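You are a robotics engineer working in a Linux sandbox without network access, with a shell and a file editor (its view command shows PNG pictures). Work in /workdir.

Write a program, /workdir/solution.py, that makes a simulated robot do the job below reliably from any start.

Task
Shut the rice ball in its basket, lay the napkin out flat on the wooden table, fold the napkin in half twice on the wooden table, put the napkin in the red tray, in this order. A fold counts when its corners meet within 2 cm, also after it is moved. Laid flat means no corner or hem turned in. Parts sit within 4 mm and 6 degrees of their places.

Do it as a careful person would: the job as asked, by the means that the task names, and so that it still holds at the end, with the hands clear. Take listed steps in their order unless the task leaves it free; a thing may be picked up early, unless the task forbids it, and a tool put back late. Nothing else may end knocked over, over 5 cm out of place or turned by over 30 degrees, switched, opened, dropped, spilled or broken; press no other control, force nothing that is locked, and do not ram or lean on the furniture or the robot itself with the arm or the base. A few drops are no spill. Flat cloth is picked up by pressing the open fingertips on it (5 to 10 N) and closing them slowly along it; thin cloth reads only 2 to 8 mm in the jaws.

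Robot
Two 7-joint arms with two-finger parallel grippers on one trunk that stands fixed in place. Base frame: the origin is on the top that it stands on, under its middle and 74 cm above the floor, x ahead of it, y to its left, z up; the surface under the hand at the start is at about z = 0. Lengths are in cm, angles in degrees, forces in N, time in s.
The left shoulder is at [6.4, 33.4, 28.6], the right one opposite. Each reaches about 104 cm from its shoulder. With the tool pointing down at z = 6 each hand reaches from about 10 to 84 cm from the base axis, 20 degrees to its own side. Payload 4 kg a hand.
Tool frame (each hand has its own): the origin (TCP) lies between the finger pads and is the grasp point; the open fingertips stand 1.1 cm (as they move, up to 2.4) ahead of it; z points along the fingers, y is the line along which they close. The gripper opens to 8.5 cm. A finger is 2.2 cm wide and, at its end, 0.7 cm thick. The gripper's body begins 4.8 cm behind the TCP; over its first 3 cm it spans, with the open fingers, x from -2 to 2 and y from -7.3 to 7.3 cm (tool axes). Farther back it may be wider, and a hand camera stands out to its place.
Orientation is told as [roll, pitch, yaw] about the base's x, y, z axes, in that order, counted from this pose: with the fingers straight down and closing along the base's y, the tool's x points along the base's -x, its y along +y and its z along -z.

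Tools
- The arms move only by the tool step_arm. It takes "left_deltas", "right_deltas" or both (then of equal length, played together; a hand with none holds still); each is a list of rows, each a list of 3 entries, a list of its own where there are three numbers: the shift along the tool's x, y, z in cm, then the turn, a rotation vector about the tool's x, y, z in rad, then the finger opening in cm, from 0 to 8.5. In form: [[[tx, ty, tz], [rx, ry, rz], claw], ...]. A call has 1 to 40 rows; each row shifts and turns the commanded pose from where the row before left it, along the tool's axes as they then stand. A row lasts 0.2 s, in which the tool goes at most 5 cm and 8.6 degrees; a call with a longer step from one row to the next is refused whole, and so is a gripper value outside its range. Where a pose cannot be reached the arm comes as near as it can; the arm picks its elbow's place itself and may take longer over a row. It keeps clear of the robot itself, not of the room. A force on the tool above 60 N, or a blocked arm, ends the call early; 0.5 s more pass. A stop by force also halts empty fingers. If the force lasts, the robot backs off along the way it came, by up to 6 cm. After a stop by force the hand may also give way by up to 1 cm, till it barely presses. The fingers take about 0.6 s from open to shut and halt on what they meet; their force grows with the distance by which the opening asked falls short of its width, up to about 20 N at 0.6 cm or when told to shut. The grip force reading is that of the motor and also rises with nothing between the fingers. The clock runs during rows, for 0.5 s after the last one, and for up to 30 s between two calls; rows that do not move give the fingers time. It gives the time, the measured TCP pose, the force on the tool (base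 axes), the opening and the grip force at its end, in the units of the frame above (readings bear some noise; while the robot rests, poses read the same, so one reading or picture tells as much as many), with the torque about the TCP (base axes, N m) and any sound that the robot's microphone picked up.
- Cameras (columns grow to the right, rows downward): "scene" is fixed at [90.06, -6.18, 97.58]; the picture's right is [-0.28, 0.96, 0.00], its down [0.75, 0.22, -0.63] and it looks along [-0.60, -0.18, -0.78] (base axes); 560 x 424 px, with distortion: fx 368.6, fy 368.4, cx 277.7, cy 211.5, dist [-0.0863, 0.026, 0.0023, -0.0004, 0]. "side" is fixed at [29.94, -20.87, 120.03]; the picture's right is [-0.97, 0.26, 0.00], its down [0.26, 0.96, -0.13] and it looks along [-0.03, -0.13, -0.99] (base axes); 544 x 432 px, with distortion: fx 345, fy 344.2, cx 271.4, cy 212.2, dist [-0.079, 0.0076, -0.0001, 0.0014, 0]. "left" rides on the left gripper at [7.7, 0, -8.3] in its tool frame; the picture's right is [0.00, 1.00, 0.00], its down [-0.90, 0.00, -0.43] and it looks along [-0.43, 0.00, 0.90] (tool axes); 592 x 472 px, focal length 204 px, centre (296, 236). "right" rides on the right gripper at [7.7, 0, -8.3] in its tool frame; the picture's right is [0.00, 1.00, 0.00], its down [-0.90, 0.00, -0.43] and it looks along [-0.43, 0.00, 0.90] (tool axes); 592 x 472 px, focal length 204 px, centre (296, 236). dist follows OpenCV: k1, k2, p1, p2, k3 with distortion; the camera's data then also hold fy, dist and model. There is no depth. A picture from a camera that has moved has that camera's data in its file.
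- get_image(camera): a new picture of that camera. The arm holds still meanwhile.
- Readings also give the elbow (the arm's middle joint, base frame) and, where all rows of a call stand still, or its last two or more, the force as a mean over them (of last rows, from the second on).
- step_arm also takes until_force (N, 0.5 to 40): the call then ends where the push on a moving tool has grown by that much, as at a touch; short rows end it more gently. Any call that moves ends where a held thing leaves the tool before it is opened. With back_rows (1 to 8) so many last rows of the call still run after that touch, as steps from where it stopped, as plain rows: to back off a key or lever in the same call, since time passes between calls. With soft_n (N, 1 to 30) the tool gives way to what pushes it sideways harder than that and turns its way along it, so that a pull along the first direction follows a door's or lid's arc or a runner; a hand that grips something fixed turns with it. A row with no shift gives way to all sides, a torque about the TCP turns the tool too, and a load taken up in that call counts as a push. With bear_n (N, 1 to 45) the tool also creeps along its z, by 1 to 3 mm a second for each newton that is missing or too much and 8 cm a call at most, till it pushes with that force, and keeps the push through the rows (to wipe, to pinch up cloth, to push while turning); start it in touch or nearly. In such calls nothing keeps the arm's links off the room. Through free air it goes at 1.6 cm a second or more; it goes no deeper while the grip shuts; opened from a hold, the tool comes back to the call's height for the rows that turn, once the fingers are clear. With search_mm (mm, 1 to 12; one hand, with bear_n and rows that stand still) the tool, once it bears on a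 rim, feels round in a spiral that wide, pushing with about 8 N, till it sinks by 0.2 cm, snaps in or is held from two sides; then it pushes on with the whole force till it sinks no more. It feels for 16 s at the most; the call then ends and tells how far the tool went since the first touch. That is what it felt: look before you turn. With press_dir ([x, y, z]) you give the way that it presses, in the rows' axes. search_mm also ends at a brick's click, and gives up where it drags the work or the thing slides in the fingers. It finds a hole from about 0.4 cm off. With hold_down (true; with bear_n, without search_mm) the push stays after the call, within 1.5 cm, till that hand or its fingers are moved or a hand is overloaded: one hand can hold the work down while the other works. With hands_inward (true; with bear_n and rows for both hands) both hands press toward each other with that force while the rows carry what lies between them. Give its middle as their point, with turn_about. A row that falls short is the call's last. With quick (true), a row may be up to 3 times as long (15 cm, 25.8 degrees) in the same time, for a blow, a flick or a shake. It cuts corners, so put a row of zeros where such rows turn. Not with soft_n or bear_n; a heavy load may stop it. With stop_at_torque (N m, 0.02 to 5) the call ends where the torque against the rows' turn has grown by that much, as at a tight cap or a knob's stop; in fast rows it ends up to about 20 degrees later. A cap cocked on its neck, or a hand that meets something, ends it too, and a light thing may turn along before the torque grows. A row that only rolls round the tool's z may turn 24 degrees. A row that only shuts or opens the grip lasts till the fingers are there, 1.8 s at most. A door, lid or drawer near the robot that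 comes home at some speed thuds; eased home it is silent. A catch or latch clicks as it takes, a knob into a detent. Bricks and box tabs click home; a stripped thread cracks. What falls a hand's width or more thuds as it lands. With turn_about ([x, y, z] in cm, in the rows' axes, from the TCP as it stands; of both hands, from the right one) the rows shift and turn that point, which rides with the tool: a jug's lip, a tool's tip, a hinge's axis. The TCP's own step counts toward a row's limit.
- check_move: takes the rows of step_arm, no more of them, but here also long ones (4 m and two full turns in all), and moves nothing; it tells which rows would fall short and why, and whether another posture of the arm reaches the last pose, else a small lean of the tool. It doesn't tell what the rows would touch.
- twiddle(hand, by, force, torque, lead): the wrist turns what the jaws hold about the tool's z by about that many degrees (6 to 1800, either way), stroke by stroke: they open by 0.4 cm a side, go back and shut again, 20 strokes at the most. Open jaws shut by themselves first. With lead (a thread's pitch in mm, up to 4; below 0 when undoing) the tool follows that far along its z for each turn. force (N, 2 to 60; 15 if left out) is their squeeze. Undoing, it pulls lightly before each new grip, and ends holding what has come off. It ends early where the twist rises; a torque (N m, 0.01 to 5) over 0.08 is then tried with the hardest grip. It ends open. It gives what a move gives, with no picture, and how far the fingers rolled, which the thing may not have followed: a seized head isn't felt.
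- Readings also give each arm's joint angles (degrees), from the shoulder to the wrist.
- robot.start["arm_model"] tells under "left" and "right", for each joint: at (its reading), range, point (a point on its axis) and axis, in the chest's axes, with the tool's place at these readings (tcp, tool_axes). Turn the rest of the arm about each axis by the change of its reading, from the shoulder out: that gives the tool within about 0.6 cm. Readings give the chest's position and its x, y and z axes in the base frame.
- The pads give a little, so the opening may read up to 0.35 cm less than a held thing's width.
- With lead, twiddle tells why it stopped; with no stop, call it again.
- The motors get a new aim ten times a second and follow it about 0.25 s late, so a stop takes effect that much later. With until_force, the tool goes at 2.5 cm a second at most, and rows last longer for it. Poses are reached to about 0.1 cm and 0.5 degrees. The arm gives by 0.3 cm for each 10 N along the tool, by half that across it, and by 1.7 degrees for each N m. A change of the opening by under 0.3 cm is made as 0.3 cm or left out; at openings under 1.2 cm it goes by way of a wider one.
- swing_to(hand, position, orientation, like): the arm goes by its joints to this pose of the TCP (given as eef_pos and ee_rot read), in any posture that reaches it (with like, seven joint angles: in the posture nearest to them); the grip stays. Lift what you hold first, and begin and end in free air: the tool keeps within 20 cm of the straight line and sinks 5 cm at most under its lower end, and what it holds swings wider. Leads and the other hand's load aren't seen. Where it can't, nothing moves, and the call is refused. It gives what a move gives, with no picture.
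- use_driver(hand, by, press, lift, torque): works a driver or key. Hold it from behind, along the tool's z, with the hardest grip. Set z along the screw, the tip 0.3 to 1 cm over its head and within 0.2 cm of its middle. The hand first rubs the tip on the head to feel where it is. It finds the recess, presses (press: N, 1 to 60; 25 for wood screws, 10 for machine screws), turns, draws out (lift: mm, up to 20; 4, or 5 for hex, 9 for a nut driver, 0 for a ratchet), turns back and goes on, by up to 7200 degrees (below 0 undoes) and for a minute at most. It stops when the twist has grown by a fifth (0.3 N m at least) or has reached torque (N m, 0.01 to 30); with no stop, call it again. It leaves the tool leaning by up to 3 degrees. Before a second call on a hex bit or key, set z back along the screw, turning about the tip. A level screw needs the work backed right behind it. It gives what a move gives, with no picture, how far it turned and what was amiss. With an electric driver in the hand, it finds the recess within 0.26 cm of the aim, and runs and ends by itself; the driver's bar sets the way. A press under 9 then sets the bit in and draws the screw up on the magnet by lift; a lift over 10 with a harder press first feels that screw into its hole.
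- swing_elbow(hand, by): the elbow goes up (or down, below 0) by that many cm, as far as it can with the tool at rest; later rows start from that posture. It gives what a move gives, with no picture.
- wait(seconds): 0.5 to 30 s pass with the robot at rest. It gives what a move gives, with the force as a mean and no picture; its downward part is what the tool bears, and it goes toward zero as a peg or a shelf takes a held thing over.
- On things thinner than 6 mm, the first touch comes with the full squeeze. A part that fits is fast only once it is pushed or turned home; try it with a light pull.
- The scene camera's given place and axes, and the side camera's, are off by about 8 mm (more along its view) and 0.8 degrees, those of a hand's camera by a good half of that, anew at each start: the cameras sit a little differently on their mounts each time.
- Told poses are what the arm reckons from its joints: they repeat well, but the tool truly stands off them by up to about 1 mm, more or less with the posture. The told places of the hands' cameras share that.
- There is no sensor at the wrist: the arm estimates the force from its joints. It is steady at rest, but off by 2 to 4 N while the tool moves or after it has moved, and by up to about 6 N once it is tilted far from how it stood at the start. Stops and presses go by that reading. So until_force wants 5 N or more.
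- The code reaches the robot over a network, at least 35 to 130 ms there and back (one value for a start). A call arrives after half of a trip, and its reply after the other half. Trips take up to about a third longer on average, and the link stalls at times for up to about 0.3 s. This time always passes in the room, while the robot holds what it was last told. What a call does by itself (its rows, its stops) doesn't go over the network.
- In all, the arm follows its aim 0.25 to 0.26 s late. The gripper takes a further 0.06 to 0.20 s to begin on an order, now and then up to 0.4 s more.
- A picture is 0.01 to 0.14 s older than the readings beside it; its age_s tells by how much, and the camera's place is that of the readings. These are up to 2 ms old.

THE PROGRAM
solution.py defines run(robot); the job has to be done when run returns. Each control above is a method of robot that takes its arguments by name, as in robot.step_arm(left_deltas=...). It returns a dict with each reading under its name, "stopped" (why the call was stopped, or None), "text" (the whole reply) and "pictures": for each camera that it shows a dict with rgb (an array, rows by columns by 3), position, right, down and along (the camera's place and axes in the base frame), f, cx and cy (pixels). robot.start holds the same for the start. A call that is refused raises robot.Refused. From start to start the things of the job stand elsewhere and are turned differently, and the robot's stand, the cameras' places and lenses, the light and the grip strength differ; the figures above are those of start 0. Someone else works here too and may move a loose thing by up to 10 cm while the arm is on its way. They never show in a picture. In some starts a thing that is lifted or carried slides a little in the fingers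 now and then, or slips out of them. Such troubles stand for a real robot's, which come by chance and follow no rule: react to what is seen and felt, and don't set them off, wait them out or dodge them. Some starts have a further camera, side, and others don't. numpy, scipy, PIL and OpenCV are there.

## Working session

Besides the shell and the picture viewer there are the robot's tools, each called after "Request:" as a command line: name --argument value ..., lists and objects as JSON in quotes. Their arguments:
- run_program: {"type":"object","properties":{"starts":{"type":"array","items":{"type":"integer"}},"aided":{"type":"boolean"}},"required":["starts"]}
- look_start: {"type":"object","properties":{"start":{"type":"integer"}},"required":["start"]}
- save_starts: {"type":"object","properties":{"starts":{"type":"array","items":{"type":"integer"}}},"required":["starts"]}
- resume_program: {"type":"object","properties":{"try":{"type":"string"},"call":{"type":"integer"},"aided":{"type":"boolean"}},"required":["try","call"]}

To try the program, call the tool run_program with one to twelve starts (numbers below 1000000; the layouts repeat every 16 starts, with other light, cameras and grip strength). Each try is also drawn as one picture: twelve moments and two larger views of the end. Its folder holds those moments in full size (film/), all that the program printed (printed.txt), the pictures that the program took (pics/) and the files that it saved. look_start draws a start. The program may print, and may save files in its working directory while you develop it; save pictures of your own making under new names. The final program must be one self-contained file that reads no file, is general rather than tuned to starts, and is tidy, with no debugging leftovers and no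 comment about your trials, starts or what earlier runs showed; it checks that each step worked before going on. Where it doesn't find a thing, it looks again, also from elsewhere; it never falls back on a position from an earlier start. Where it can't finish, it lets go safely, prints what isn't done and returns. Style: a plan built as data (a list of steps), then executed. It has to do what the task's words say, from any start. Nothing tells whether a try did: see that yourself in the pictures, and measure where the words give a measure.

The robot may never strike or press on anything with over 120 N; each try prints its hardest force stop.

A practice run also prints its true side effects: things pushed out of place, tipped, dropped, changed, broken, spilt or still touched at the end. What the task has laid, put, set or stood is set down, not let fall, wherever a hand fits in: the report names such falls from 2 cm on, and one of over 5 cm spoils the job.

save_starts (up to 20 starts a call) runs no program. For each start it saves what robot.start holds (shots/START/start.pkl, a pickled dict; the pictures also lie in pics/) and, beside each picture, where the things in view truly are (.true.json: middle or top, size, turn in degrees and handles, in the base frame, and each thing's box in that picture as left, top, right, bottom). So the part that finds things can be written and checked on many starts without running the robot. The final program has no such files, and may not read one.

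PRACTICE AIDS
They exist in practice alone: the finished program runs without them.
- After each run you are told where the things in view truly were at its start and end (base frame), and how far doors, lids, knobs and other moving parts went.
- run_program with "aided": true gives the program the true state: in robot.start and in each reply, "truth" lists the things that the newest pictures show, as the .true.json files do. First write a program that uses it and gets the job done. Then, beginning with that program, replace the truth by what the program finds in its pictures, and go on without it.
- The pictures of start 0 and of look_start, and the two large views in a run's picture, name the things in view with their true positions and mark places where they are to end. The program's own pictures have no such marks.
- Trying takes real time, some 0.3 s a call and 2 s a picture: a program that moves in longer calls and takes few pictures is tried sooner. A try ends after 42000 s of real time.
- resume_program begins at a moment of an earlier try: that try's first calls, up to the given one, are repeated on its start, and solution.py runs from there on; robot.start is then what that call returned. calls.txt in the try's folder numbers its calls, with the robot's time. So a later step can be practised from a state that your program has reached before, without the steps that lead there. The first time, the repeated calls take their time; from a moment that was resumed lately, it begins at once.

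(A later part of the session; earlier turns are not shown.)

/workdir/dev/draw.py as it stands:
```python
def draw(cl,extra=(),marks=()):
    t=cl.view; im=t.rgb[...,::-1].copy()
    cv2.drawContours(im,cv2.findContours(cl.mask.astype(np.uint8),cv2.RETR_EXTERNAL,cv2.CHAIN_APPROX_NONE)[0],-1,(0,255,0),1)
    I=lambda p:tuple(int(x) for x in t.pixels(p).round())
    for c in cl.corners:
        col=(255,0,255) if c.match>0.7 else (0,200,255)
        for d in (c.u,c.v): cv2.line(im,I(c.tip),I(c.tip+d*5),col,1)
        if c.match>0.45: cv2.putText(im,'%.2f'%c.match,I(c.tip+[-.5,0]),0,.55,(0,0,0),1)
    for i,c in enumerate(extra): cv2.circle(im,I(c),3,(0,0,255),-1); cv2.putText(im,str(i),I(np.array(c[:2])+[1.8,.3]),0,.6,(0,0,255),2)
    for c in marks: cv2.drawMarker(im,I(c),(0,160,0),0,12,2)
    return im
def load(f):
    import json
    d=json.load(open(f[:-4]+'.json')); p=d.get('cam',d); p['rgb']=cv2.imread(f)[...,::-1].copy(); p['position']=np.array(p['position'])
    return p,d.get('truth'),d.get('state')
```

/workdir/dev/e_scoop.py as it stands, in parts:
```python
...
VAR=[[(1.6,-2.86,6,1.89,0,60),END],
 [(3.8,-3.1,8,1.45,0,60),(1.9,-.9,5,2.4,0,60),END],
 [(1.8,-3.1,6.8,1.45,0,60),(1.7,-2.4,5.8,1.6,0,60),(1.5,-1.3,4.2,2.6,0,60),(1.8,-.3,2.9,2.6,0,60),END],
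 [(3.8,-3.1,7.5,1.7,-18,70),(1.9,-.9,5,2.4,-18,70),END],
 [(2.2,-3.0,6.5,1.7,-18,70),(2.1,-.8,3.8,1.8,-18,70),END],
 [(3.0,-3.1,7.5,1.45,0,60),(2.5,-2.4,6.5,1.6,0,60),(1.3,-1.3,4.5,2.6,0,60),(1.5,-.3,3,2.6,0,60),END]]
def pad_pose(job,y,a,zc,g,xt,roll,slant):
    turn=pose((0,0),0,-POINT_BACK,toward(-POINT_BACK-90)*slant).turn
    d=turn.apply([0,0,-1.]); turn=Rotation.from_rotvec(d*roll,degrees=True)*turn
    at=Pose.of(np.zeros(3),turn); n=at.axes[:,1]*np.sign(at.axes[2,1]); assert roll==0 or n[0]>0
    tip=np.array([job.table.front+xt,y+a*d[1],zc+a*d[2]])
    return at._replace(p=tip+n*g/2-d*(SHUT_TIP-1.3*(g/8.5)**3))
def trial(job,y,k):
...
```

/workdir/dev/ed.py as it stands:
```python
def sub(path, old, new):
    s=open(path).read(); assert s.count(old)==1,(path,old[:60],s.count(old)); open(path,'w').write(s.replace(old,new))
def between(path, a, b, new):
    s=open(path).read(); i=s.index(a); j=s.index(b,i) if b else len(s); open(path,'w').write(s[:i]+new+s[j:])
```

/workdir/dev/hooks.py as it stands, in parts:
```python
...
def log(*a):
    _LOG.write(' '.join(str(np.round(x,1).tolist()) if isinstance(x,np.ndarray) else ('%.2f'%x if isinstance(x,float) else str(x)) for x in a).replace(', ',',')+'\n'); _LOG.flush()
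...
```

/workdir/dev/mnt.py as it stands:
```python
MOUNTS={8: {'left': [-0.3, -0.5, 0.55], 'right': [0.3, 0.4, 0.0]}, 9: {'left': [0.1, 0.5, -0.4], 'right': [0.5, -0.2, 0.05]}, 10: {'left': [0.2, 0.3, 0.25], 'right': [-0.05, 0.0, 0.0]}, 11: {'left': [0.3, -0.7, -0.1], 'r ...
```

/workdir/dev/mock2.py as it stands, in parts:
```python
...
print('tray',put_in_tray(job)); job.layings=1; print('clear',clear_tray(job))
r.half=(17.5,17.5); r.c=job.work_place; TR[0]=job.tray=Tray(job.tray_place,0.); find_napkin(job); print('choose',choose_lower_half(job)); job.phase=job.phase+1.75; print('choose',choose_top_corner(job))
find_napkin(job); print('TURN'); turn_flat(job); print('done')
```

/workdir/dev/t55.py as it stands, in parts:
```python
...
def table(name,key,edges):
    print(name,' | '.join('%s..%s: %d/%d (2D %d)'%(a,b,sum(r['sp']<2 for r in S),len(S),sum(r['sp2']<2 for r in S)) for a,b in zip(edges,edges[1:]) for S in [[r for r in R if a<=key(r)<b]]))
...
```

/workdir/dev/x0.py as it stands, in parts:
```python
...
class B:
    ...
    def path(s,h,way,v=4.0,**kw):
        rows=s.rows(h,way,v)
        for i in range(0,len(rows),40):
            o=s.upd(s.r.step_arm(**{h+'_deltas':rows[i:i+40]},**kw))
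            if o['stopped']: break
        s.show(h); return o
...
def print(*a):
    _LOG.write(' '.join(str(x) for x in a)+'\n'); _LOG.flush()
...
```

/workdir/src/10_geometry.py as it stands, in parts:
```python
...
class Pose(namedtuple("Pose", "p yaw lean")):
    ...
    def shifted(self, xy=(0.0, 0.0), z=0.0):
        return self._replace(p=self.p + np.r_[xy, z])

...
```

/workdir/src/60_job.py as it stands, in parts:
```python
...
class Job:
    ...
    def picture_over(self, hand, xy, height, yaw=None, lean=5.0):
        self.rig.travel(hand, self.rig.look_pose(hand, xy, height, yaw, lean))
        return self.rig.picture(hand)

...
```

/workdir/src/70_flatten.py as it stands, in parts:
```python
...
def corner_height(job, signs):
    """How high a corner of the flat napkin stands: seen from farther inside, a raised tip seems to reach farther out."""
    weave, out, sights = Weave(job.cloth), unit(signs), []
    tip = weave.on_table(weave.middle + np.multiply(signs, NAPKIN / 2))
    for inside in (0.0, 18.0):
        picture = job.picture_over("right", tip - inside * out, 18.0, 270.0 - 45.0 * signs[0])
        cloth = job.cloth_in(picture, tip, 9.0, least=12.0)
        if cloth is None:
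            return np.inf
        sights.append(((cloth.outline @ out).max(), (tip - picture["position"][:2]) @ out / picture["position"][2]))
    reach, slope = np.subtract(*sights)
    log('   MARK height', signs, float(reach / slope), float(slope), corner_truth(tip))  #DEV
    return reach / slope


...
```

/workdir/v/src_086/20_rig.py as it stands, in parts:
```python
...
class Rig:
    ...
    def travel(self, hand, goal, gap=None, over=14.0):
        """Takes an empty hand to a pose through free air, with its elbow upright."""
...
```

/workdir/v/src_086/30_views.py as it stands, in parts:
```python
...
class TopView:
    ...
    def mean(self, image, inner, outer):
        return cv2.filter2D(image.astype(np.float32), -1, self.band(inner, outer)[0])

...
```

```bash
cd /workdir; sed -i "s/; job.phase=job.phase+1.75; print('choose',choose_top_corner(job))//" dev/mock2.py; (cat dev/mock2.py; cat <<'EOF'
for k,V_ in enumerate(VAR):
    for s in V_[:1]+V_[-1:]:
        at=pad_pose(job,0.,*s); print(k,np.round(at.tips-[job.table.front,0,0],2),'cam',np.round(at.camera-[job.table.front,0,0],1))
job.rig.travel('left',pad_pose(job,-2.,*VAR[0][0]).shifted((2.5,7),9),gap=6.)
for k in range(6): trial(job,-2.,k)
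EOF
) > /tmp/m3.py; python3 /tmp/m3.py 11 | tail -22; grep "MARK height" /tmp/mock/log.txt;  grep -B4 "MARK height" /tmp/mock/log.txt | cut -c1-150
```

```text
WRIST STOP left [54. -2.  1.] -12 call 227
WRIST STOP left [53. -2.  1.] -12 call 227
WRIST STOP left [54. -2.  1.] -12 call 228
WRIST STOP left [55. -2.  1.] -12 call 228
WRIST STOP left [56. -2.  0.] -12 call 228
WRIST STOP left [56. -1. -0.] -12 call 228
WRIST STOP left [57. -1. -0.] -12 call 228
WRIST STOP left [57. -0. -0.] -12 call 228
WRIST STOP left [57.  0. -0.] -11 call 229
WRIST STOP left [57.  1. -0.] -10 call 229
WRIST STOP left [57.  1. -0.] -8 call 229
WRIST STOP left [57.  2. -0.] -7 call 229
WRIST STOP left [57.  3. -0.] -6 call 229
WRIST STOP left [57.  3. -1.] -6 call 229
WRIST STOP left [56.  3. -1.] -6 call 230
WRIST STOP left [55.  3. -1.] -6 call 230
WRIST STOP left [54.  2. -1.] -6 call 230
WRIST STOP left [54. -0. -1.] -6 call 230
WRIST STOP left [54. -2. -1.] -6 call 230
WRIST STOP left [54. -4. -1.] -6 call 230
WRIST STOP left [54. -5. -1.] -6 call 230
WRIST STOP left [54. -5. -1.] -6 call 230
   MARK height (1,-1) -0.14 -1.00 [[0.2,0.1,0.1]]
   MARK height (-1,-1) -0.31 -0.45 [[-0.0,0.1,0.1]]
   NAP v22 [[48.4,10.5,0.1],[13.4,10.5,0.1],[13.4,-24.5,0.1],[48.4,-24.5,0.1]] 1.00 top 5.50
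#201 t=520.4 step_ R [30.6,-16.8,9.1] [0,5,-135] g1.50/9 F[0,0,0] el[13,-29,60] j7=13 !! 
#202 pic right
   NAP v23 [[48.4,10.5,0.1],[13.4,10.5,0.1],[13.4,-24.5,0.1],[48.4,-24.5,0.1]] 1.00 top 5.50
   MARK height (1,-1) -0.14 -1.00 [[0.2,0.1,0.1]]
--
   NAP v24 [[48.4,10.5,0.1],[13.4,10.5,0.1],[13.4,-24.5,0.1],[48.4,-24.5,0.1]] 1.00 top 5.50
#205 t=527.8 step_ R [31.1,-16.8,9.1] [0,5,-45] g1.50/9 F[0,0,0] el[14,-29,60] j7=107 !! 
#206 pic right
   NAP v25 [[48.4,10.5,0.1],[13.4,10.5,0.1],[13.4,-24.5,0.1],[48.4,-24.5,0.1]] 1.00 top 5.50
   MARK height (-1,-1) -0.31 -0.45 [[-0.0,0.1,0.1]]Traceback (most recent call last):
  File "/tmp/m3.py", line 92, in <module>
    for k in range(6): trial(job,-2.,k)
                       ~~~~~^^^^^^^^^^^
  File "solution.py", line 2245, in trial
    poses=[rig.pose('left')]+[pad_pose(job,y,*s) for s in line]
                              ~~~~~~~~^^^^^^^^^^
  File "solution.py", line 2234, in pad_pose
    at=Pose.of(np.zeros(3),turn); n=at.axes[:,1]*np.sign(at.axes[2,1]); assert roll==0 or n[0]>0
                                                                               ^^^^^^^^^^^^^^^^^
AssertionError
```

```bash
cd /workdir; python3 - <<'EOF'
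import sys; sys.path.insert(0,'dev')
from ed import *
sub('src/70_flatten.py','''    for inside in (0.0, 18.0):
        picture = job.picture_over("right", tip - inside * out, 18.0, 270.0 - 45.0 * signs[0])''','''    for inside, height in ((0.0, 29.0), (18.0, 18.0)):
        picture = job.picture_over("right", tip - inside * out, height, 270.0 - 45.0 * signs[0])''')
sub('dev/e_scoop.py','roll==0 or','roll>-10 or')
EOF
dev/bv.sh dev/e_scoop.py ""; python3 /tmp/m3.py 11 | grep -v "WRIST STOP left" | tail -16; grep "MARK height" /tmp/mock/log.txt
```

```text
choose True
TURN
done
0 [ 1.5  -3.21 -1.29] cam [-4.1  7.5  4.1]
0 [ 1.7  -2.23  0.01] cam [-3.9  8.5  5.4]
1 [ 0.84 -6.09 -2.08] cam [-4.8  4.6  3.3]
1 [ 1.7  -2.23  0.01] cam [-3.9  8.5  5.4]
2 [ 0.98 -3.75 -1.39] cam [-4.6  7.   4. ]
2 [ 1.7  -2.23  0.01] cam [-3.9  8.5  5.4]
3 [ 2.41 -5.75 -1.35] cam [-2.8  4.9  4.6]
3 [ 1.7  -2.23  0.01] cam [-3.9  8.5  5.4]
4 [ 2.35 -3.8  -1.05] cam [-2.9  6.8  4.9]
4 [ 1.7  -2.23  0.01] cam [-3.9  8.5  5.4]
5 [ 0.9  -5.13 -1.8 ] cam [-4.7  5.6  3.6]
5 [ 1.7  -2.23  0.01] cam [-3.9  8.5  5.4]
swing left call 217
   MARK height (1,-1) -0.10 -1.00 [[0.2,0.1,0.1]]
   MARK height (-1,-1) -0.24 -0.90 [[-0.0,0.1,0.1]]
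```

Request:
run_program --starts '[252,253,254,255,256,257,258,259,260,261,262,263]' --aided true

```text
start 252: the program ran to its end; ended at 403 s after 192 calls; force stops 0; side effects: rice tray was pushed out of place; picture: runs/089_start252/film.png
truly, at the start (base frame, cm): rice basket middle [50.1, -47.3, 4.0], turned -20.0 degrees; sticky rice ball middle [38.7, -60.2, 2.9], turned 66.0 degrees; woven lid middle [41.2, -76.9, 3.6], turned 2.0 degrees; napkin middle [16.5, -79.9, 1.7], its own corners [[21.2, -77.9, 0.1], [23.5, -87.3, 1.8], [14.1, -89.0, 0.1], [4.7, -68.6, 0.4]], 31% lying open; wooden table top [16.5, -22.5, 0.0], turned -90.0 degrees; rice tray top [38.4, 3.4, 0.4], turned 89.0 degrees; red tray middle [38.4, 3.4, 1.0], turned 89.0 degrees; rice board middle [46.2, -66.9, 0.5], turned 96.0 degrees
truly, at the end (base frame, cm): rice basket middle [50.1, -47.3, 4.0], turned -20.0 degrees; sticky rice ball middle [38.7, -60.2, 2.9], turned 66.0 degrees; woven lid middle [41.2, -76.9, 3.6], turned 2.0 degrees; napkin middle [41.7, -10.6, 0.0], its own corners [[24.1, -2.3, 0.1], [23.8, -2.2, 0.5], [58.8, -2.0, -1.5], [58.1, -2.5, -2.3]], 47% lying open; wooden table top [16.5, -22.5, 0.0], turned -90.0 degrees; rice tray top [37.4, 27.5, 0.4], turned 90.0 degrees; red tray middle [37.4, 27.5, 1.0], turned 90.0 degrees

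start 253: the program ran to its end; ended at 515 s after 251 calls; force stops 0; side effects: rice tray was pushed out of place; picture: runs/089_start253/film.png
truly, at the start (base frame, cm): rice basket middle [44.1, -49.5, 4.0], turned 44.0 degrees; sticky rice ball middle [35.6, -70.7, 2.2], turned 14.0 degrees; woven lid middle [48.5, -80.7, 3.7], turned -70.0 degrees; napkin middle [17.0, -73.2, 1.7], its own corners [[20.6, -71.5, 0.1], [27.1, -75.1, 1.2], [15.2, -84.8, 0.1], [4.3, -62.5, 0.1]], 33% lying open; wooden table top [16.5, -22.5, 0.0], turned -90.0 degrees; rice tray top [35.5, 1.9, 0.4], turned 100.0 degrees; red tray middle [35.5, 1.9, 1.0], turned 100.0 degrees; rice board middle [45.5, -70.0, 0.5], turned 90.0 degrees
truly, at the end (base frame, cm): rice basket middle [44.1, -49.5, 4.0], turned 44.0 degrees; sticky rice ball middle [35.6, -70.7, 2.2], turned 14.0 degrees; woven lid middle [48.5, -80.7, 3.7], turned -70.0 degrees; napkin middle [42.2, -10.7, 0.0], its own corners [[58.1, -2.2, -2.2], [57.1, -2.5, -1.4], [24.6, -2.6, 0.7], [24.6, -2.8, 0.1]], 48% lying open; wooden table top [16.5, -22.5, 0.0], turned -90.0 degrees; rice tray top [37.2, 27.5, 0.4], turned 90.0 degrees; red tray middle [37.2, 27.5, 1.0], turned 90.0 degrees

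start 254: the program ran to its end; ended at 421 s after 201 calls; force stops 0; side effects: rice tray was pushed out of place; picture: runs/089_start254/film.png
truly, at the start (base frame, cm): rice basket middle [44.6, -47.0, 4.0], turned -78.0 degrees; sticky rice ball middle [39.0, -59.2, 2.2], turned 13.0 degrees; woven lid middle [41.6, -77.0, 3.8], turned -23.0 degrees; napkin middle [15.9, -76.6, 1.7], its own corners [[21.6, -75.3, 0.9], [22.4, -84.8, 1.0], [11.9, -87.3, 0.1], [10.2, -61.2, 0.1]], 34% lying open; wooden table top [16.5, -22.5, 0.0], turned -90.0 degrees; rice tray top [36.5, 2.0, 0.4], turned 79.0 degrees; red tray middle [36.5, 2.0, 1.0], turned 79.0 degrees; rice board middle [47.3, -70.3, 0.5], turned 86.0 degrees
truly, at the end (base frame, cm): rice basket middle [44.6, -47.0, 4.0], turned -78.0 degrees; sticky rice ball middle [39.0, -59.2, 2.2], turned 13.0 degrees; woven lid middle [41.6, -77.0, 3.8], turned -23.0 degrees; napkin middle [41.8, -10.5, 0.0], its own corners [[24.2, -2.4, 0.1], [23.7, -2.2, 0.6], [58.3, -1.8, -1.5], [58.3, -2.0, -1.8]], 48% lying open; wooden table top [16.5, -22.5, 0.0], turned -90.0 degrees; rice tray top [37.3, 27.4, 0.4], turned 90.0 degrees; red tray middle [37.3, 27.4, 1.0], turned 90.0 degrees

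start 255: the program ran to its end; ended at 515 s after 244 calls; force stops 0; side effects: rice tray was pushed out of place; picture: runs/089_start255/film.png
truly, at the start (base frame, cm): rice basket middle [50.4, -50.7, 4.0], turned 79.0 degrees; sticky rice ball middle [34.5, -63.5, 3.2], turned -32.0 degrees; woven lid middle [35.6, -81.6, 3.6], turned -128.0 degrees; napkin middle [12.5, -75.2, 1.7], its own corners [[17.6, -72.9, 0.1], [19.6, -83.6, 1.8], [6.5, -83.6, 0.1], [2.1, -63.6, 0.2]], 32% lying open; wooden table top [16.5, -22.5, 0.0], turned -90.0 degrees; rice tray top [38.1, 1.3, 0.4], turned 91.0 degrees; red tray middle [38.1, 1.3, 1.0], turned 91.0 degrees; rice board middle [41.1, -71.1, 0.5], turned 103.0 degrees
truly, at the end (base frame, cm): rice basket middle [50.4, -50.7, 4.0], turned 79.0 degrees; sticky rice ball middle [34.5, -63.5, 3.2], turned -32.0 degrees; woven lid middle [35.6, -81.6, 3.6], turned -128.0 degrees; napkin middle [41.7, -10.6, 0.0], its own corners [[58.8, -1.4, -1.0], [56.6, -2.6, -1.5], [23.5, -2.8, 0.5], [24.1, -3.2, 1.5]], 49% lying open; wooden table top [16.5, -22.5, 0.0], turned -90.0 degrees; rice tray top [37.1, 27.5, 0.4], turned 90.0 degrees; red tray middle [37.1, 27.5, 1.0], turned 90.0 degrees

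start 256: the program ran to its end; ended at 445 s after 201 calls; force stops 0; side effects: rice tray was pushed out of place; picture: runs/089_start256/film.png
truly, at the start (base frame, cm): rice basket middle [42.8, -52.2, 4.0], turned 108.0 degrees; sticky rice ball middle [53.8, -67.6, 2.8], turned 100.0 degrees; woven lid middle [36.8, -77.9, 3.7], turned -43.0 degrees; napkin middle [16.2, -72.6, 1.8], its own corners [[19.8, -67.7, 0.1], [25.5, -76.9, 1.8], [16.2, -82.4, 0.1], [0.8, -65.4, 0.2]], 35% lying open; wooden table top [16.5, -22.5, 0.0], turned -90.0 degrees; rice tray top [35.7, 5.5, 0.4], turned 95.0 degrees; red tray middle [35.7, 5.5, 1.0], turned 95.0 degrees; rice board middle [45.1, -74.0, 0.5], turned 78.0 degrees
truly, at the end (base frame, cm): rice basket middle [42.8, -52.2, 4.0], turned 108.0 degrees; sticky rice ball middle [53.8, -67.6, 2.8], turned 100.0 degrees; woven lid middle [36.8, -77.9, 3.7], turned -43.0 degrees; napkin middle [42.1, -10.7, 0.0], its own corners [[57.8, -2.3, -1.9], [58.9, -2.2, -2.3], [25.1, -2.0, 0.1], [24.4, -3.2, 0.1]], 48% lying open; wooden table top [16.5, -22.5, 0.0], turned -90.0 degrees; rice tray top [37.2, 27.5, 0.4], turned 90.0 degrees; red tray middle [37.2, 27.5, 1.0], turned 90.0 degrees

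start 257: the program ran to its end; ended at 437 s after 209 calls; force stops 0; side effects: rice tray was pushed out of place; picture: runs/089_start257/film.png
truly, at the start (base frame, cm): rice basket middle [45.5, -45.8, 4.0], turned -148.0 degrees; sticky rice ball middle [55.3, -66.9, 2.2], turned -6.0 degrees; woven lid middle [43.1, -77.4, 3.6], turned -57.0 degrees; napkin middle [18.8, -71.6, 1.8], its own corners [[21.5, -67.8, 0.1], [28.6, -72.0, 2.2], [21.7, -83.9, 0.1], [6.1, -66.1, 0.1]], 37% lying open; wooden table top [16.5, -17.5, 0.0], turned -90.0 degrees; rice tray top [38.3, 9.1, 0.4], turned 78.0 degrees; rice board middle [47.2, -65.7, 0.5], turned 82.0 degrees; red tray middle [38.3, 9.1, 1.0], turned 78.0 degrees
truly, at the end (base frame, cm): rice basket middle [45.5, -45.8, 4.0], turned -148.0 degrees; sticky rice ball middle [55.3, -66.9, 2.2], turned -6.0 degrees; woven lid middle [43.1, -77.4, 3.6], turned -57.0 degrees; napkin middle [42.0, -10.5, 0.0], its own corners [[58.4, -2.2, -1.4], [58.8, -1.9, -1.6], [24.3, -2.5, 0.9], [23.9, -2.4, 0.1]], 48% lying open; wooden table top [16.5, -17.5, 0.0], turned -90.0 degrees; rice tray top [37.2, 27.6, 0.4], turned 90.0 degrees; red tray middle [37.2, 27.6, 1.0], turned 90.0 degrees

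start 258: the program ran to its end; ended at 388 s after 187 calls; force stops 0; side effects: rice tray was pushed out of place; picture: runs/089_start258/film.png
truly, at the start (base frame, cm): rice basket middle [43.6, -55.7, 4.0], turned 107.0 degrees; sticky rice ball middle [36.9, -66.2, 2.2], turned 1.0 degrees; woven lid middle [37.5, -85.1, 3.6], turned 150.0 degrees; napkin middle [15.5, -86.2, 1.7], its own corners [[20.6, -82.9, 0.1], [25.5, -90.4, 0.8], [16.0, -95.5, 0.1], [3.2, -81.4, 0.1]], 33% lying open; wooden table top [16.5, -27.5, 0.0], turned -90.0 degrees; rice tray top [37.8, -6.6, 0.4], turned 113.0 degrees; red tray middle [37.8, -6.6, 1.0], turned 113.0 degrees
truly, at the end (base frame, cm): rice basket middle [43.6, -55.7, 4.0], turned 107.0 degrees; sticky rice ball middle [36.9, -66.2, 2.2], turned 1.0 degrees; woven lid middle [37.5, -85.1, 3.6], turned 150.0 degrees; napkin middle [42.3, -10.5, 0.0], its own corners [[24.9, -2.5, 0.1], [24.4, -2.1, 0.5], [58.5, -1.8, -1.4], [58.6, -2.6, -2.2]], 47% lying open; wooden table top [16.5, -27.5, 0.0], turned -90.0 degrees; rice tray top [36.8, 27.3, 0.4], turned 90.0 degrees; red tray middle [36.8, 27.3, 1.0], turned 90.0 degrees

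start 259: the program ran to its end; ended at 451 s after 221 calls; force stops 0; side effects: rice tray was pushed out of place; picture: runs/089_start259/film.png
truly, at the start (base frame, cm): rice basket middle [45.6, -49.8, 4.0], turned -93.0 degrees; sticky rice ball middle [44.6, -64.0, 3.2], turned -109.0 degrees; woven lid middle [38.7, -77.8, 3.9], turned 124.0 degrees; napkin middle [20.2, -77.7, 1.7], its own corners [[24.9, -76.5, 0.1], [29.3, -81.7, 1.8], [21.9, -93.3, 0.1], [5.9, -72.1, 0.1]], 34% lying open; wooden table top [16.5, -22.5, 0.0], turned -90.0 degrees; rice tray top [35.6, 5.2, 0.4], turned 79.0 degrees; rice board middle [41.5, -69.5, 0.5], turned 90.0 degrees; red tray middle [35.6, 5.2, 1.0], turned 79.0 degrees
truly, at the end (base frame, cm): rice basket middle [45.6, -49.8, 4.0], turned -93.0 degrees; sticky rice ball middle [44.6, -64.0, 3.2], turned -109.0 degrees; woven lid middle [38.7, -77.8, 3.9], turned 124.0 degrees; napkin middle [42.2, -10.8, -0.1], its own corners [[24.6, -2.9, 0.1], [24.4, -2.6, 0.7], [58.1, -2.5, -2.2], [58.0, -2.4, -2.3]], 47% lying open; wooden table top [16.5, -22.5, 0.0], turned -90.0 degrees; rice tray top [37.1, 27.5, 0.4], turned 90.0 degrees; red tray middle [37.1, 27.5, 1.0], turned 90.0 degrees

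start 260: the program ran to its end; ended at 415 s after 193 calls; force stops 0; side effects: rice tray was pushed out of place; picture: runs/089_start260/film.png
truly, at the start (base frame, cm): rice basket middle [45.1, -48.1, 4.0], turned -150.0 degrees; sticky rice ball middle [50.7, -67.6, 3.2], turned 161.0 degrees; woven lid middle [36.2, -75.2, 3.6], turned -65.0 degrees; napkin middle [14.9, -74.9, 1.8], its own corners [[19.9, -73.4, 0.1], [23.1, -81.4, 1.1], [11.8, -81.0, 0.1], [7.8, -62.1, 0.1]], 28% lying open; wooden table top [16.5, -22.5, 0.0], turned -90.0 degrees; rice tray top [36.0, -0.3, 0.4], turned 78.0 degrees; rice board middle [46.0, -71.7, 0.5], turned 74.0 degrees; red tray middle [36.0, -0.3, 1.0], turned 78.0 degrees
truly, at the end (base frame, cm): rice basket middle [45.1, -48.1, 4.0], turned -150.0 degrees; sticky rice ball middle [50.7, -67.6, 3.2], turned 161.0 degrees; woven lid middle [36.2, -75.2, 3.6], turned -65.0 degrees; napkin middle [41.9, -10.4, 0.0], its own corners [[24.8, -2.8, 1.3], [59.1, -1.0, -1.4], [58.3, -1.6, -1.6], [23.8, -3.3, 0.1]], 48% lying open; wooden table top [16.5, -22.5, 0.0], turned -90.0 degrees; rice tray top [37.1, 27.5, 0.4], turned 90.0 degrees; red tray middle [37.1, 27.5, 1.0], turned 90.0 degrees

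start 261: the program ran to its end; ended at 403 s after 193 calls; force stops 0; side effects: rice tray was pushed out of place; picture: runs/089_start261/film.png
truly, at the start (base frame, cm): rice basket middle [50.1, -52.0, 4.0], turned 79.0 degrees; sticky rice ball middle [44.7, -42.6, 2.2], turned 94.0 degrees; woven lid middle [44.7, -75.7, 4.0], turned -74.0 degrees; napkin middle [19.8, -77.2, 1.8], its own corners [[23.5, -72.8, 0.1], [30.3, -80.8, 1.0], [21.9, -85.2, 0.1], [5.3, -68.8, 0.1]], 34% lying open; wooden table top [16.5, -22.5, 0.0], turned -90.0 degrees; rice tray top [33.1, 2.3, 0.4], turned 67.0 degrees; red tray middle [33.1, 2.3, 1.0], turned 67.0 degrees; rice board middle [43.1, -69.9, 0.5], turned 85.0 degrees
truly, at the end (base frame, cm): rice basket middle [50.1, -52.0, 4.0], turned 79.0 degrees; sticky rice ball middle [44.7, -42.6, 2.2], turned 94.0 degrees; woven lid middle [44.7, -75.7, 4.0], turned -74.0 degrees; napkin middle [42.2, -10.5, -0.1], its own corners [[24.7, -2.7, 0.1], [24.2, -2.2, 0.1], [58.2, -1.4, -1.9], [58.1, -2.1, -2.5]], 47% lying open; wooden table top [16.5, -22.5, 0.0], turned -90.0 degrees; rice tray top [37.1, 27.5, 0.4], turned 90.0 degrees; red tray middle [37.1, 27.5, 1.0], turned 90.0 degrees

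start 262: the program ran to its end; ended at 409 s after 194 calls; force stops 0; side effects: rice tray was pushed out of place; picture: runs/089_start262/film.png
truly, at the start (base frame, cm): rice basket middle [46.8, -57.5, 4.0], turned 9.0 degrees; sticky rice ball middle [45.7, -91.1, 2.7], turned 2.0 degrees; woven lid middle [34.7, -87.6, 3.5], turned 172.0 degrees; napkin middle [17.7, -86.9, 1.8], its own corners [[21.8, -85.5, 0.1], [27.7, -91.3, 1.3], [16.7, -94.3, 0.1], [7.3, -73.9, 0.1]], 34% lying open; wooden table top [16.5, -27.5, 0.0], turned -90.0 degrees; rice tray top [37.0, -2.8, 0.4], turned 107.0 degrees; red tray middle [37.0, -2.8, 1.0], turned 107.0 degrees; rice board middle [43.8, -78.3, 0.5], turned 82.0 degrees
truly, at the end (base frame, cm): rice basket middle [46.8, -57.5, 4.0], turned 9.0 degrees; sticky rice ball middle [45.7, -91.1, 2.7], turned 2.0 degrees; woven lid middle [34.7, -87.6, 3.5], turned 172.0 degrees; napkin middle [41.3, -10.5, 0.0], its own corners [[23.9, -2.9, 1.1], [59.1, -1.5, -0.5], [58.6, -1.8, -0.6], [23.3, -3.0, 0.1]], 49% lying open; wooden table top [16.5, -27.5, 0.0], turned -90.0 degrees; rice tray top [37.3, 27.4, 0.4], turned 90.0 degrees; red tray middle [37.3, 27.4, 1.0], turned 90.0 degrees

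start 263: the program ran to its end; ended at 485 s after 231 calls; force stops 0; side effects: rice tray was pushed out of place; picture: runs/089_start263/film.png
truly, at the start (base frame, cm): rice basket middle [46.9, -50.3, 4.0], turned -159.0 degrees; sticky rice ball middle [43.5, -64.8, 3.2], turned -84.0 degrees; woven lid middle [37.5, -82.7, 3.6], turned 156.0 degrees; napkin middle [11.8, -75.6, 1.5], its own corners [[15.7, -74.7, 0.1], [19.6, -83.1, 0.9], [7.6, -87.1, 0.1], [5.1, -62.4, 0.1]], 31% lying open; wooden table top [16.5, -22.5, 0.0], turned -90.0 degrees; rice tray top [33.0, 5.8, 0.4], turned 71.0 degrees; red tray middle [33.0, 5.8, 1.0], turned 71.0 degrees
truly, at the end (base frame, cm): rice basket middle [46.9, -50.3, 4.0], turned -159.0 degrees; sticky rice ball middle [43.5, -64.8, 3.2], turned -84.0 degrees; woven lid middle [37.5, -82.7, 3.6], turned 156.0 degrees; napkin middle [42.2, -10.6, 0.0], its own corners [[59.2, -2.0, -1.3], [26.0, -4.1, 0.2], [23.9, -2.9, 0.1], [56.9, -2.8, -1.6]], 49% lying open; wooden table top [16.5, -22.5, 0.0], turned -90.0 degrees; rice tray top [37.5, 27.5, 0.4], turned 90.0 degrees; red tray middle [37.5, 27.5, 1.0], turned 90.0 degrees
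```

```bash
cd /workdir; cat > dev/t69.py <<'EOF'
import re,glob,sys,numpy as np
for d in sorted(glob.glob('runs/%s_*'%sys.argv[1])):
    T={}; over=None
    for l in open(d+'/log.txt'):
        w=l.split()
        if l.startswith('   NAP v'): lastc=np.array(eval(w[2]))
        if w[:2]==['MARK','height']: e=lastc[:,:2]-lastc[:,:2].mean(0); k4=int(np.argmax(e@(1,-1)))
        if w[0]=='OVER': over=w[1]
        if w[0] in('PRE','IN','POST'): T.setdefault(over,{}).setdefault(int(w[1]),{'n':len(T.get(over,{}))})[w[0]]=np.array(eval(w[2]))[k4]
    for over,t in T.items():
        print(d[-3:],'c%d'%k4,' | '.join('%d: %.1f %.1f>%s'%(t[k]['n'],t[k]['PRE'][0],t[k]['PRE'][2],'%.1f %.1f'%tuple(t[k]['POST'][:2]) if 'POST' in t[k] else 'STOP') for k in sorted(t)).replace('0.','.'))
EOF
python3 dev/t69.py 089; grep -h "MARK height" runs/089*/log.txt | awk '{print $3,$4,$5,$6}' | paste - - ; grep -h "!! ." runs/089*/log.txt | grep " L \[5" | cut -c1-200 | head -5
```

```text
252 c3 0: 1.6 -2.6>1.7 -.7 | 3: 1.9 -2.2>2.4 -1.0 | 4: 1.9 -2.1>2.3 -1.3 | 5: 1.9 -2.2>2.5 -1.1 | 2: 1.9 -2.3>2.8 -.9 | 1: 1.5 -2.4>2.2 -1.2
252 c3 5: 1.8 -2.2>2.3 -1.4 | 1: 1.5 -2.4>2.2 -1.1 | 2: 1.5 -2.4>2.1 -1.4 | 0: 1.5 -2.5>2.6 -1.0 | 4: 1.7 -2.3>2.6 -1.0 | 3: 1.6 -2.4>2.1 -1.6
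253 c0 2: 2.0 -1.9>2.1 -1.2 | 4: 2.0 -1.8>1.8 -1.2 | 0: 1.4 -2.4>1.7 -1.1 | 3: 2.0 -1.8>2.7 -1.5 | 1: 2.0 -1.9>2.8 -1.1 | 5: 2.1 -1.8>1.5 -1.5
253 c0 0: 1.5 -2.5>1.2 -1.1 | 2: 1.9 -2.1>1.5 -1.3 | 1: 2.0 -2.1>1.7 -1.6 | 3: 1.8 -2.2>1.3 -1.1 | 4: 1.9 -2.1>1.7 -1.0 | 5: 1.6 -2.3>1.4 -1.6
254 c3 0: 1.4 -2.0>1.4 -.4 | 2: 1.6 -1.9>2.5 -.7 | 5: 2.0 -1.8>2.3 -1.1 | 1: 1.4 -2.0>2.5 -.6 | 4: 1.9 -1.8>2.6 -.7 | 3: 1.8 -1.9>2.2 -1.4
254 c3 3: 2.1 -1.7>2.7 -.7 | 2: 2.1 -1.7>2.5 -.8 | 4: 1.9 -1.8>2.3 -1.2 | 5: 1.9 -1.8>2.5 -.8 | 0: 2.0 -1.8>2.6 -.5 | 1: 2.0 -1.8>2.3 -1.5
255 c1 5: .3 -.6>.3 -2.0 | 0: .3 -.1>.3 -2.1 | 2: .3 -.1>.3 -2.1 | 4: .3 -.6>.3 -2.0 | 3: .3 -.2>.3 -2.0 | 1: .3 -.2>.1 -2.1
255 c1 4: .3 -1.5>.3 -1.1 | 2: .3 -1.2>.3 -.9 | 3: .3 -1.5>.3 -1.0 | 1: .3 -1.2>.2 -1.5 | 0: .3 -1.0>.4 -1.6 | 5: .3 -1.5>.3 -1.1
256 c0 0: 1.5 -1.5>2.0 -.9 | 1: 1.7 -1.5>1.9 -.8 | 3: 1.8 -1.6>1.9 -.9 | 5: 1.7 -1.5>1.9 -1.0 | 2: 1.7 -1.6>2.4 -.9 | 4: 1.8 -1.5>1.7 -1.2
256 c0 2: 1.4 -2.0>1.3 -1.3 | 5: 1.4 -1.9>.9 -1.0 | 3: 1.4 -1.9>.9 -1.2 | 1: 1.4 -1.9>.9 -1.2 | 4: 1.4 -1.9>1.2 -1.0 | 0: .9 -2.5>.9 -1.5
257 c0 3: 2.2 -.6>2.4 -.2 | 5: 2.2 -.6>2.4 -.2 | 0: 2.0 -.8>2.3 -.2 | 4: 2.2 -.6>2.4 -.2 | 1: 2.2 -.6>2.4 -.2 | 2: 2.2 -.6>2.3 -.3
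257 c0 5: 2.4 -1.4>2.8 -.6 | 1: 2.4 -1.3>2.6 -.5 | 0: 2.3 -1.5>2.0 -.6 | 3: 2.4 -1.4>2.8 -.7 | 4: 2.4 -1.4>2.9 -.6 | 2: 2.4 -1.4>2.1 -.8
258 c3 2: 1.9 -2.3>2.9 -1.1 | 5: 2.1 -2.3>2.9 -.9 | 4: 1.8 -2.4>2.4 -1.4 | 3: 2.0 -2.3>3.1 -.7 | 1: 1.9 -2.3>3.3 -.6 | 0: 1.4 -2.7>2.7 -1.0
258 c3 1: 2.1 -2.3>3.0 -1.4 | 5: 2.2 -2.2>2.8 -1.2 | 3: 2.2 -2.2>2.3 -1.9 | 4: 2.2 -2.2>2.9 -1.1 | 0: 2.1 -2.3>3.2 -.8 | 2: 2.1 -2.3>2.4 -1.9
259 c3 2: 2.0 -1.5>2.0 -1.1 | 3: 2.2 -1.4>1.7 -.9 | 0: 2.2 -1.5>1.7 -.9 | 4: 2.1 -1.5>2.1 -.9 | 5: 2.1 -1.5>2.1 -.8 | 1: 2.2 -1.4>1.5 -1.4
259 c3 3: 2.0 -2.3>2.5 -1.1 | 4: 1.8 -2.3>3.2 -1.2 | 5: 1.9 -2.3>2.8 -1.9 | 2: 2.2 -2.3>3.3 -1.4 | 0: 1.7 -2.5>2.1 -.8 | 1: 2.0 -2.4>2.8 -2.0
260 c2 4: 1.3 -1.0>1.4 -.9 | 2: 1.5 -1.1>.9 -.8 | 1: 1.5 -1.1>1.7 -.6 | 5: 1.3 -1.1>.7 -.6 | 3: 1.3 -1.1>1.6 -.7 | 0: 1.4 -1.0>1.6 -.6
260 c2 2: 1.6 -1.7>1.7 -1.0 | 0: 1.4 -1.7>1.4 -.7 | 4: 1.8 -1.6>2.3 -1.1 | 3: 1.7 -1.7>2.4 -.9 | 5: 1.8 -1.6>2.4 -.9 | 1: 1.7 -1.6>1.0 -1.3
261 c3 5: 2.0 -2.3>1.9 -.7 | 4: 2.1 -2.2>2.2 -.6 | 0: 1.5 -2.7>1.9 -.4 | 1: 1.7 -2.5>3.3 -.8 | 2: 1.9 -2.3>1.9 -.3 | 3: 1.7 -2.3>2.6 -1.5
261 c3 3: 2.2 -2.5>2.2 -.6 | 0: 1.8 -2.6>1.9 -.3 | 1: 1.9 -2.5>2.5 -.6 | 5: 2.0 -2.4>2.0 -.5 | 4: 2.1 -2.4>2.1 -.4 | 2: 2.0 -2.5>3.0 -1.4
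262 c2 5: 1.9 -.1>1.9 .1 | 3: 1.9 -.1>1.8 .1 | 2: 1.9 -.1>1.8 .1 | 0: 1.8 -.2>1.8 .1 | 1: 1.9 -.1>1.9 .1 | 4: 1.9 -.1>1.8 .1
262 c2 0: 2.2 -.7>2.3 -.0 | 2: 2.3 -.7>2.0 -.0 | 5: 2.3 -.6>1.6 -.3 | 4: 2.3 -.6>1.9 -.0 | 1: 2.2 -.7>2.3 -.0 | 3: 2.2 -.6>1.8 -.3
263 c3 3: .2 -1.1>.2 -1.1 | 0: .3 -1.0>.2 -1.1 | 5: .3 -1.0>.2 -.5 | 4: .3 -1.1>.1 -.7 | 2: .3 -1.2>.2 -1.1 | 1: .3 -1.0>.2 -.7
263 c3 0: .4 -1.8>.4 -.7 | 2: .2 -1.7>.4 -.4 | 3: .2 -1.6>.2 -.7 | 5: .2 -1.6>.8 -1.0 | 4: .2 -1.6>.4 -.3 | 1: .3 -1.7>.1 -.8
(1,-1) -0.16 -1.04 [[-0.2,-0.1,0.1]]	(-1,-1) 0.51 -1.04 [[-0.5,-0.2,0.9]]
(1,-1) -0.19 -0.98 [[-0.1,0.1,0.1]]	(-1,-1) -0.30 -0.96 [[0.0,0.2,0.1]]
(1,-1) -0.22 -0.96 [[-0.7,-0.0,0.1]]	(-1,-1) 1.11 -0.94 [[1.2,2.1,1.9]]
(1,-1) 2.03 -0.99 [[-0.8,1.3,2.3]]	(-1,-1) 0.35 -1.00 [[-0.0,-0.1,0.7]]
(1,-1) 0.22 -0.98 [[-0.4,0.0,0.6]]	(-1,-1) -0.32 -0.98 [[0.0,0.4,0.1]]
(1,-1) -0.19 -1.03 [[-0.1,-0.2,0.1]]	(-1,-1) 0.10 -0.98 [[-0.1,-0.2,0.1]]
(1,-1) -0.14 -1.06 [[-0.2,-0.1,0.1]]	(-1,-1) 0.08 -1.07 [[0.2,0.0,0.6]]
(1,-1) -0.20 -1.10 [[-0.4,-0.3,0.1]]	(-1,-1) 0.68 -1.07 [[-0.1,0.1,1.0]]
(1,-1) 0.92 -1.00 [[-0.2,-0.1,1.2]]	(-1,-1) 0.54 -1.02 [[0.1,0.1,0.9]]
(1,-1) -0.30 -1.03 [[0.1,-0.5,0.1]]	(-1,-1) -0.21 -1.01 [[-0.0,-0.4,0.1]]
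(1,-1) 0.22 -1.01 [[0.1,0.5,0.1]]	(-1,-1) -0.03 -0.99 [[0.2,-0.1,0.2]]
(1,-1) 0.68 -1.05 [[-0.2,0.5,1.2]]	(-1,-1) 0.24 -1.06 [[0.5,-0.2,0.4]]
```

```bash
cd /workdir && ls src dev | head -120 && wc -l src/*.py && cat dev/build.sh dev/bv.sh && cat dev/full.py
```

```text
dev:
arm.py
build.sh
bv.sh
bx.sh
crop.py
draw.py
e1.py
e10.py
e11.py
e12.py
e13.py
e14.py
e15.py
e16.py
e17.py
e18.py
e19.py
e2.py
e20.py
e21.py
e22.py
e23.py
e24.py
e25.py
e26.py
e27.py
e28.py
e29.py
e3.py
e30.py
e31.py
e32.py
e33.py
e34.py
e4.py
e40.py
e41.py
e42.py
e5.py
e6.py
e7.py
e8.py
e9.py
e_scoop.py
e_st.py
ed.py
face.py
fl.sh
from.py
full.py
hooks.py
ik.py
k0.py
k1.py
last.sh
lg.sh
lib2.py
mk.py
mnt.py
mock.py
mock2.py
mounts.py
off.py
old_80_folds.py
own.py
pm.py
r.sh
rise_data.py
seq.py
shots.sh
side.py
st.sh
sum.sh
t1.py
t10.py
t11.py
t12.py
t13.py
t14.py
t15.py
t16.py
t17.py
t18.py
t19.py
t2.py
t20.py
t21.py
t22.py
t23.py
t24.py
t25.py
t26.py
t27.py
t28.py
t29.py
t3.py
t30.py
t31.py
t32.py
t33.py
t34.py
t35.py
t36.py
t37.py
t38.py
t39.py
t4.py
t40.py
t41.py
t42.py
t43.py
t44.py
t45.py
t46.py
t47.py
t48.py
t49.py
t5.py
t50.py
   101 src/10_geometry.py
   263 src/20_rig.py
   155 src/30_views.py
   122 src/32_things_view.py
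    93 src/35_cloth_view.py
   151 src/36_weave_view.py
   141 src/50_cloth_hands.py
   149 src/60_job.py
   183 src/65_basket.py
   331 src/70_flatten.py
   381 src/80_folds.py
    64 src/90_plan.py
  2134 total
#!/bin/bash
# build.sh [experiment files]: src parts + dev hooks + experiment
cd /workdir; cat src/*.py dev/hooks.py dev/draw.py dev/mnt.py "$@" > solution.py; python3 -m py_compile solution.py && python3 -m pyflakes solution.py 2>/dev/null | head
#!/bin/bash
# bv.sh experiment "dict args"
cd /workdir; echo "V=dict($2)" > dev/var.py; dev/build.sh dev/var.py $1
def verdict(job,step,worked):
    if job.rig.state['time_s']>V.get('tmax',900) and step.act in (lay_out,clear_tray): raise Failed('dev: enough time')
    return worked
```

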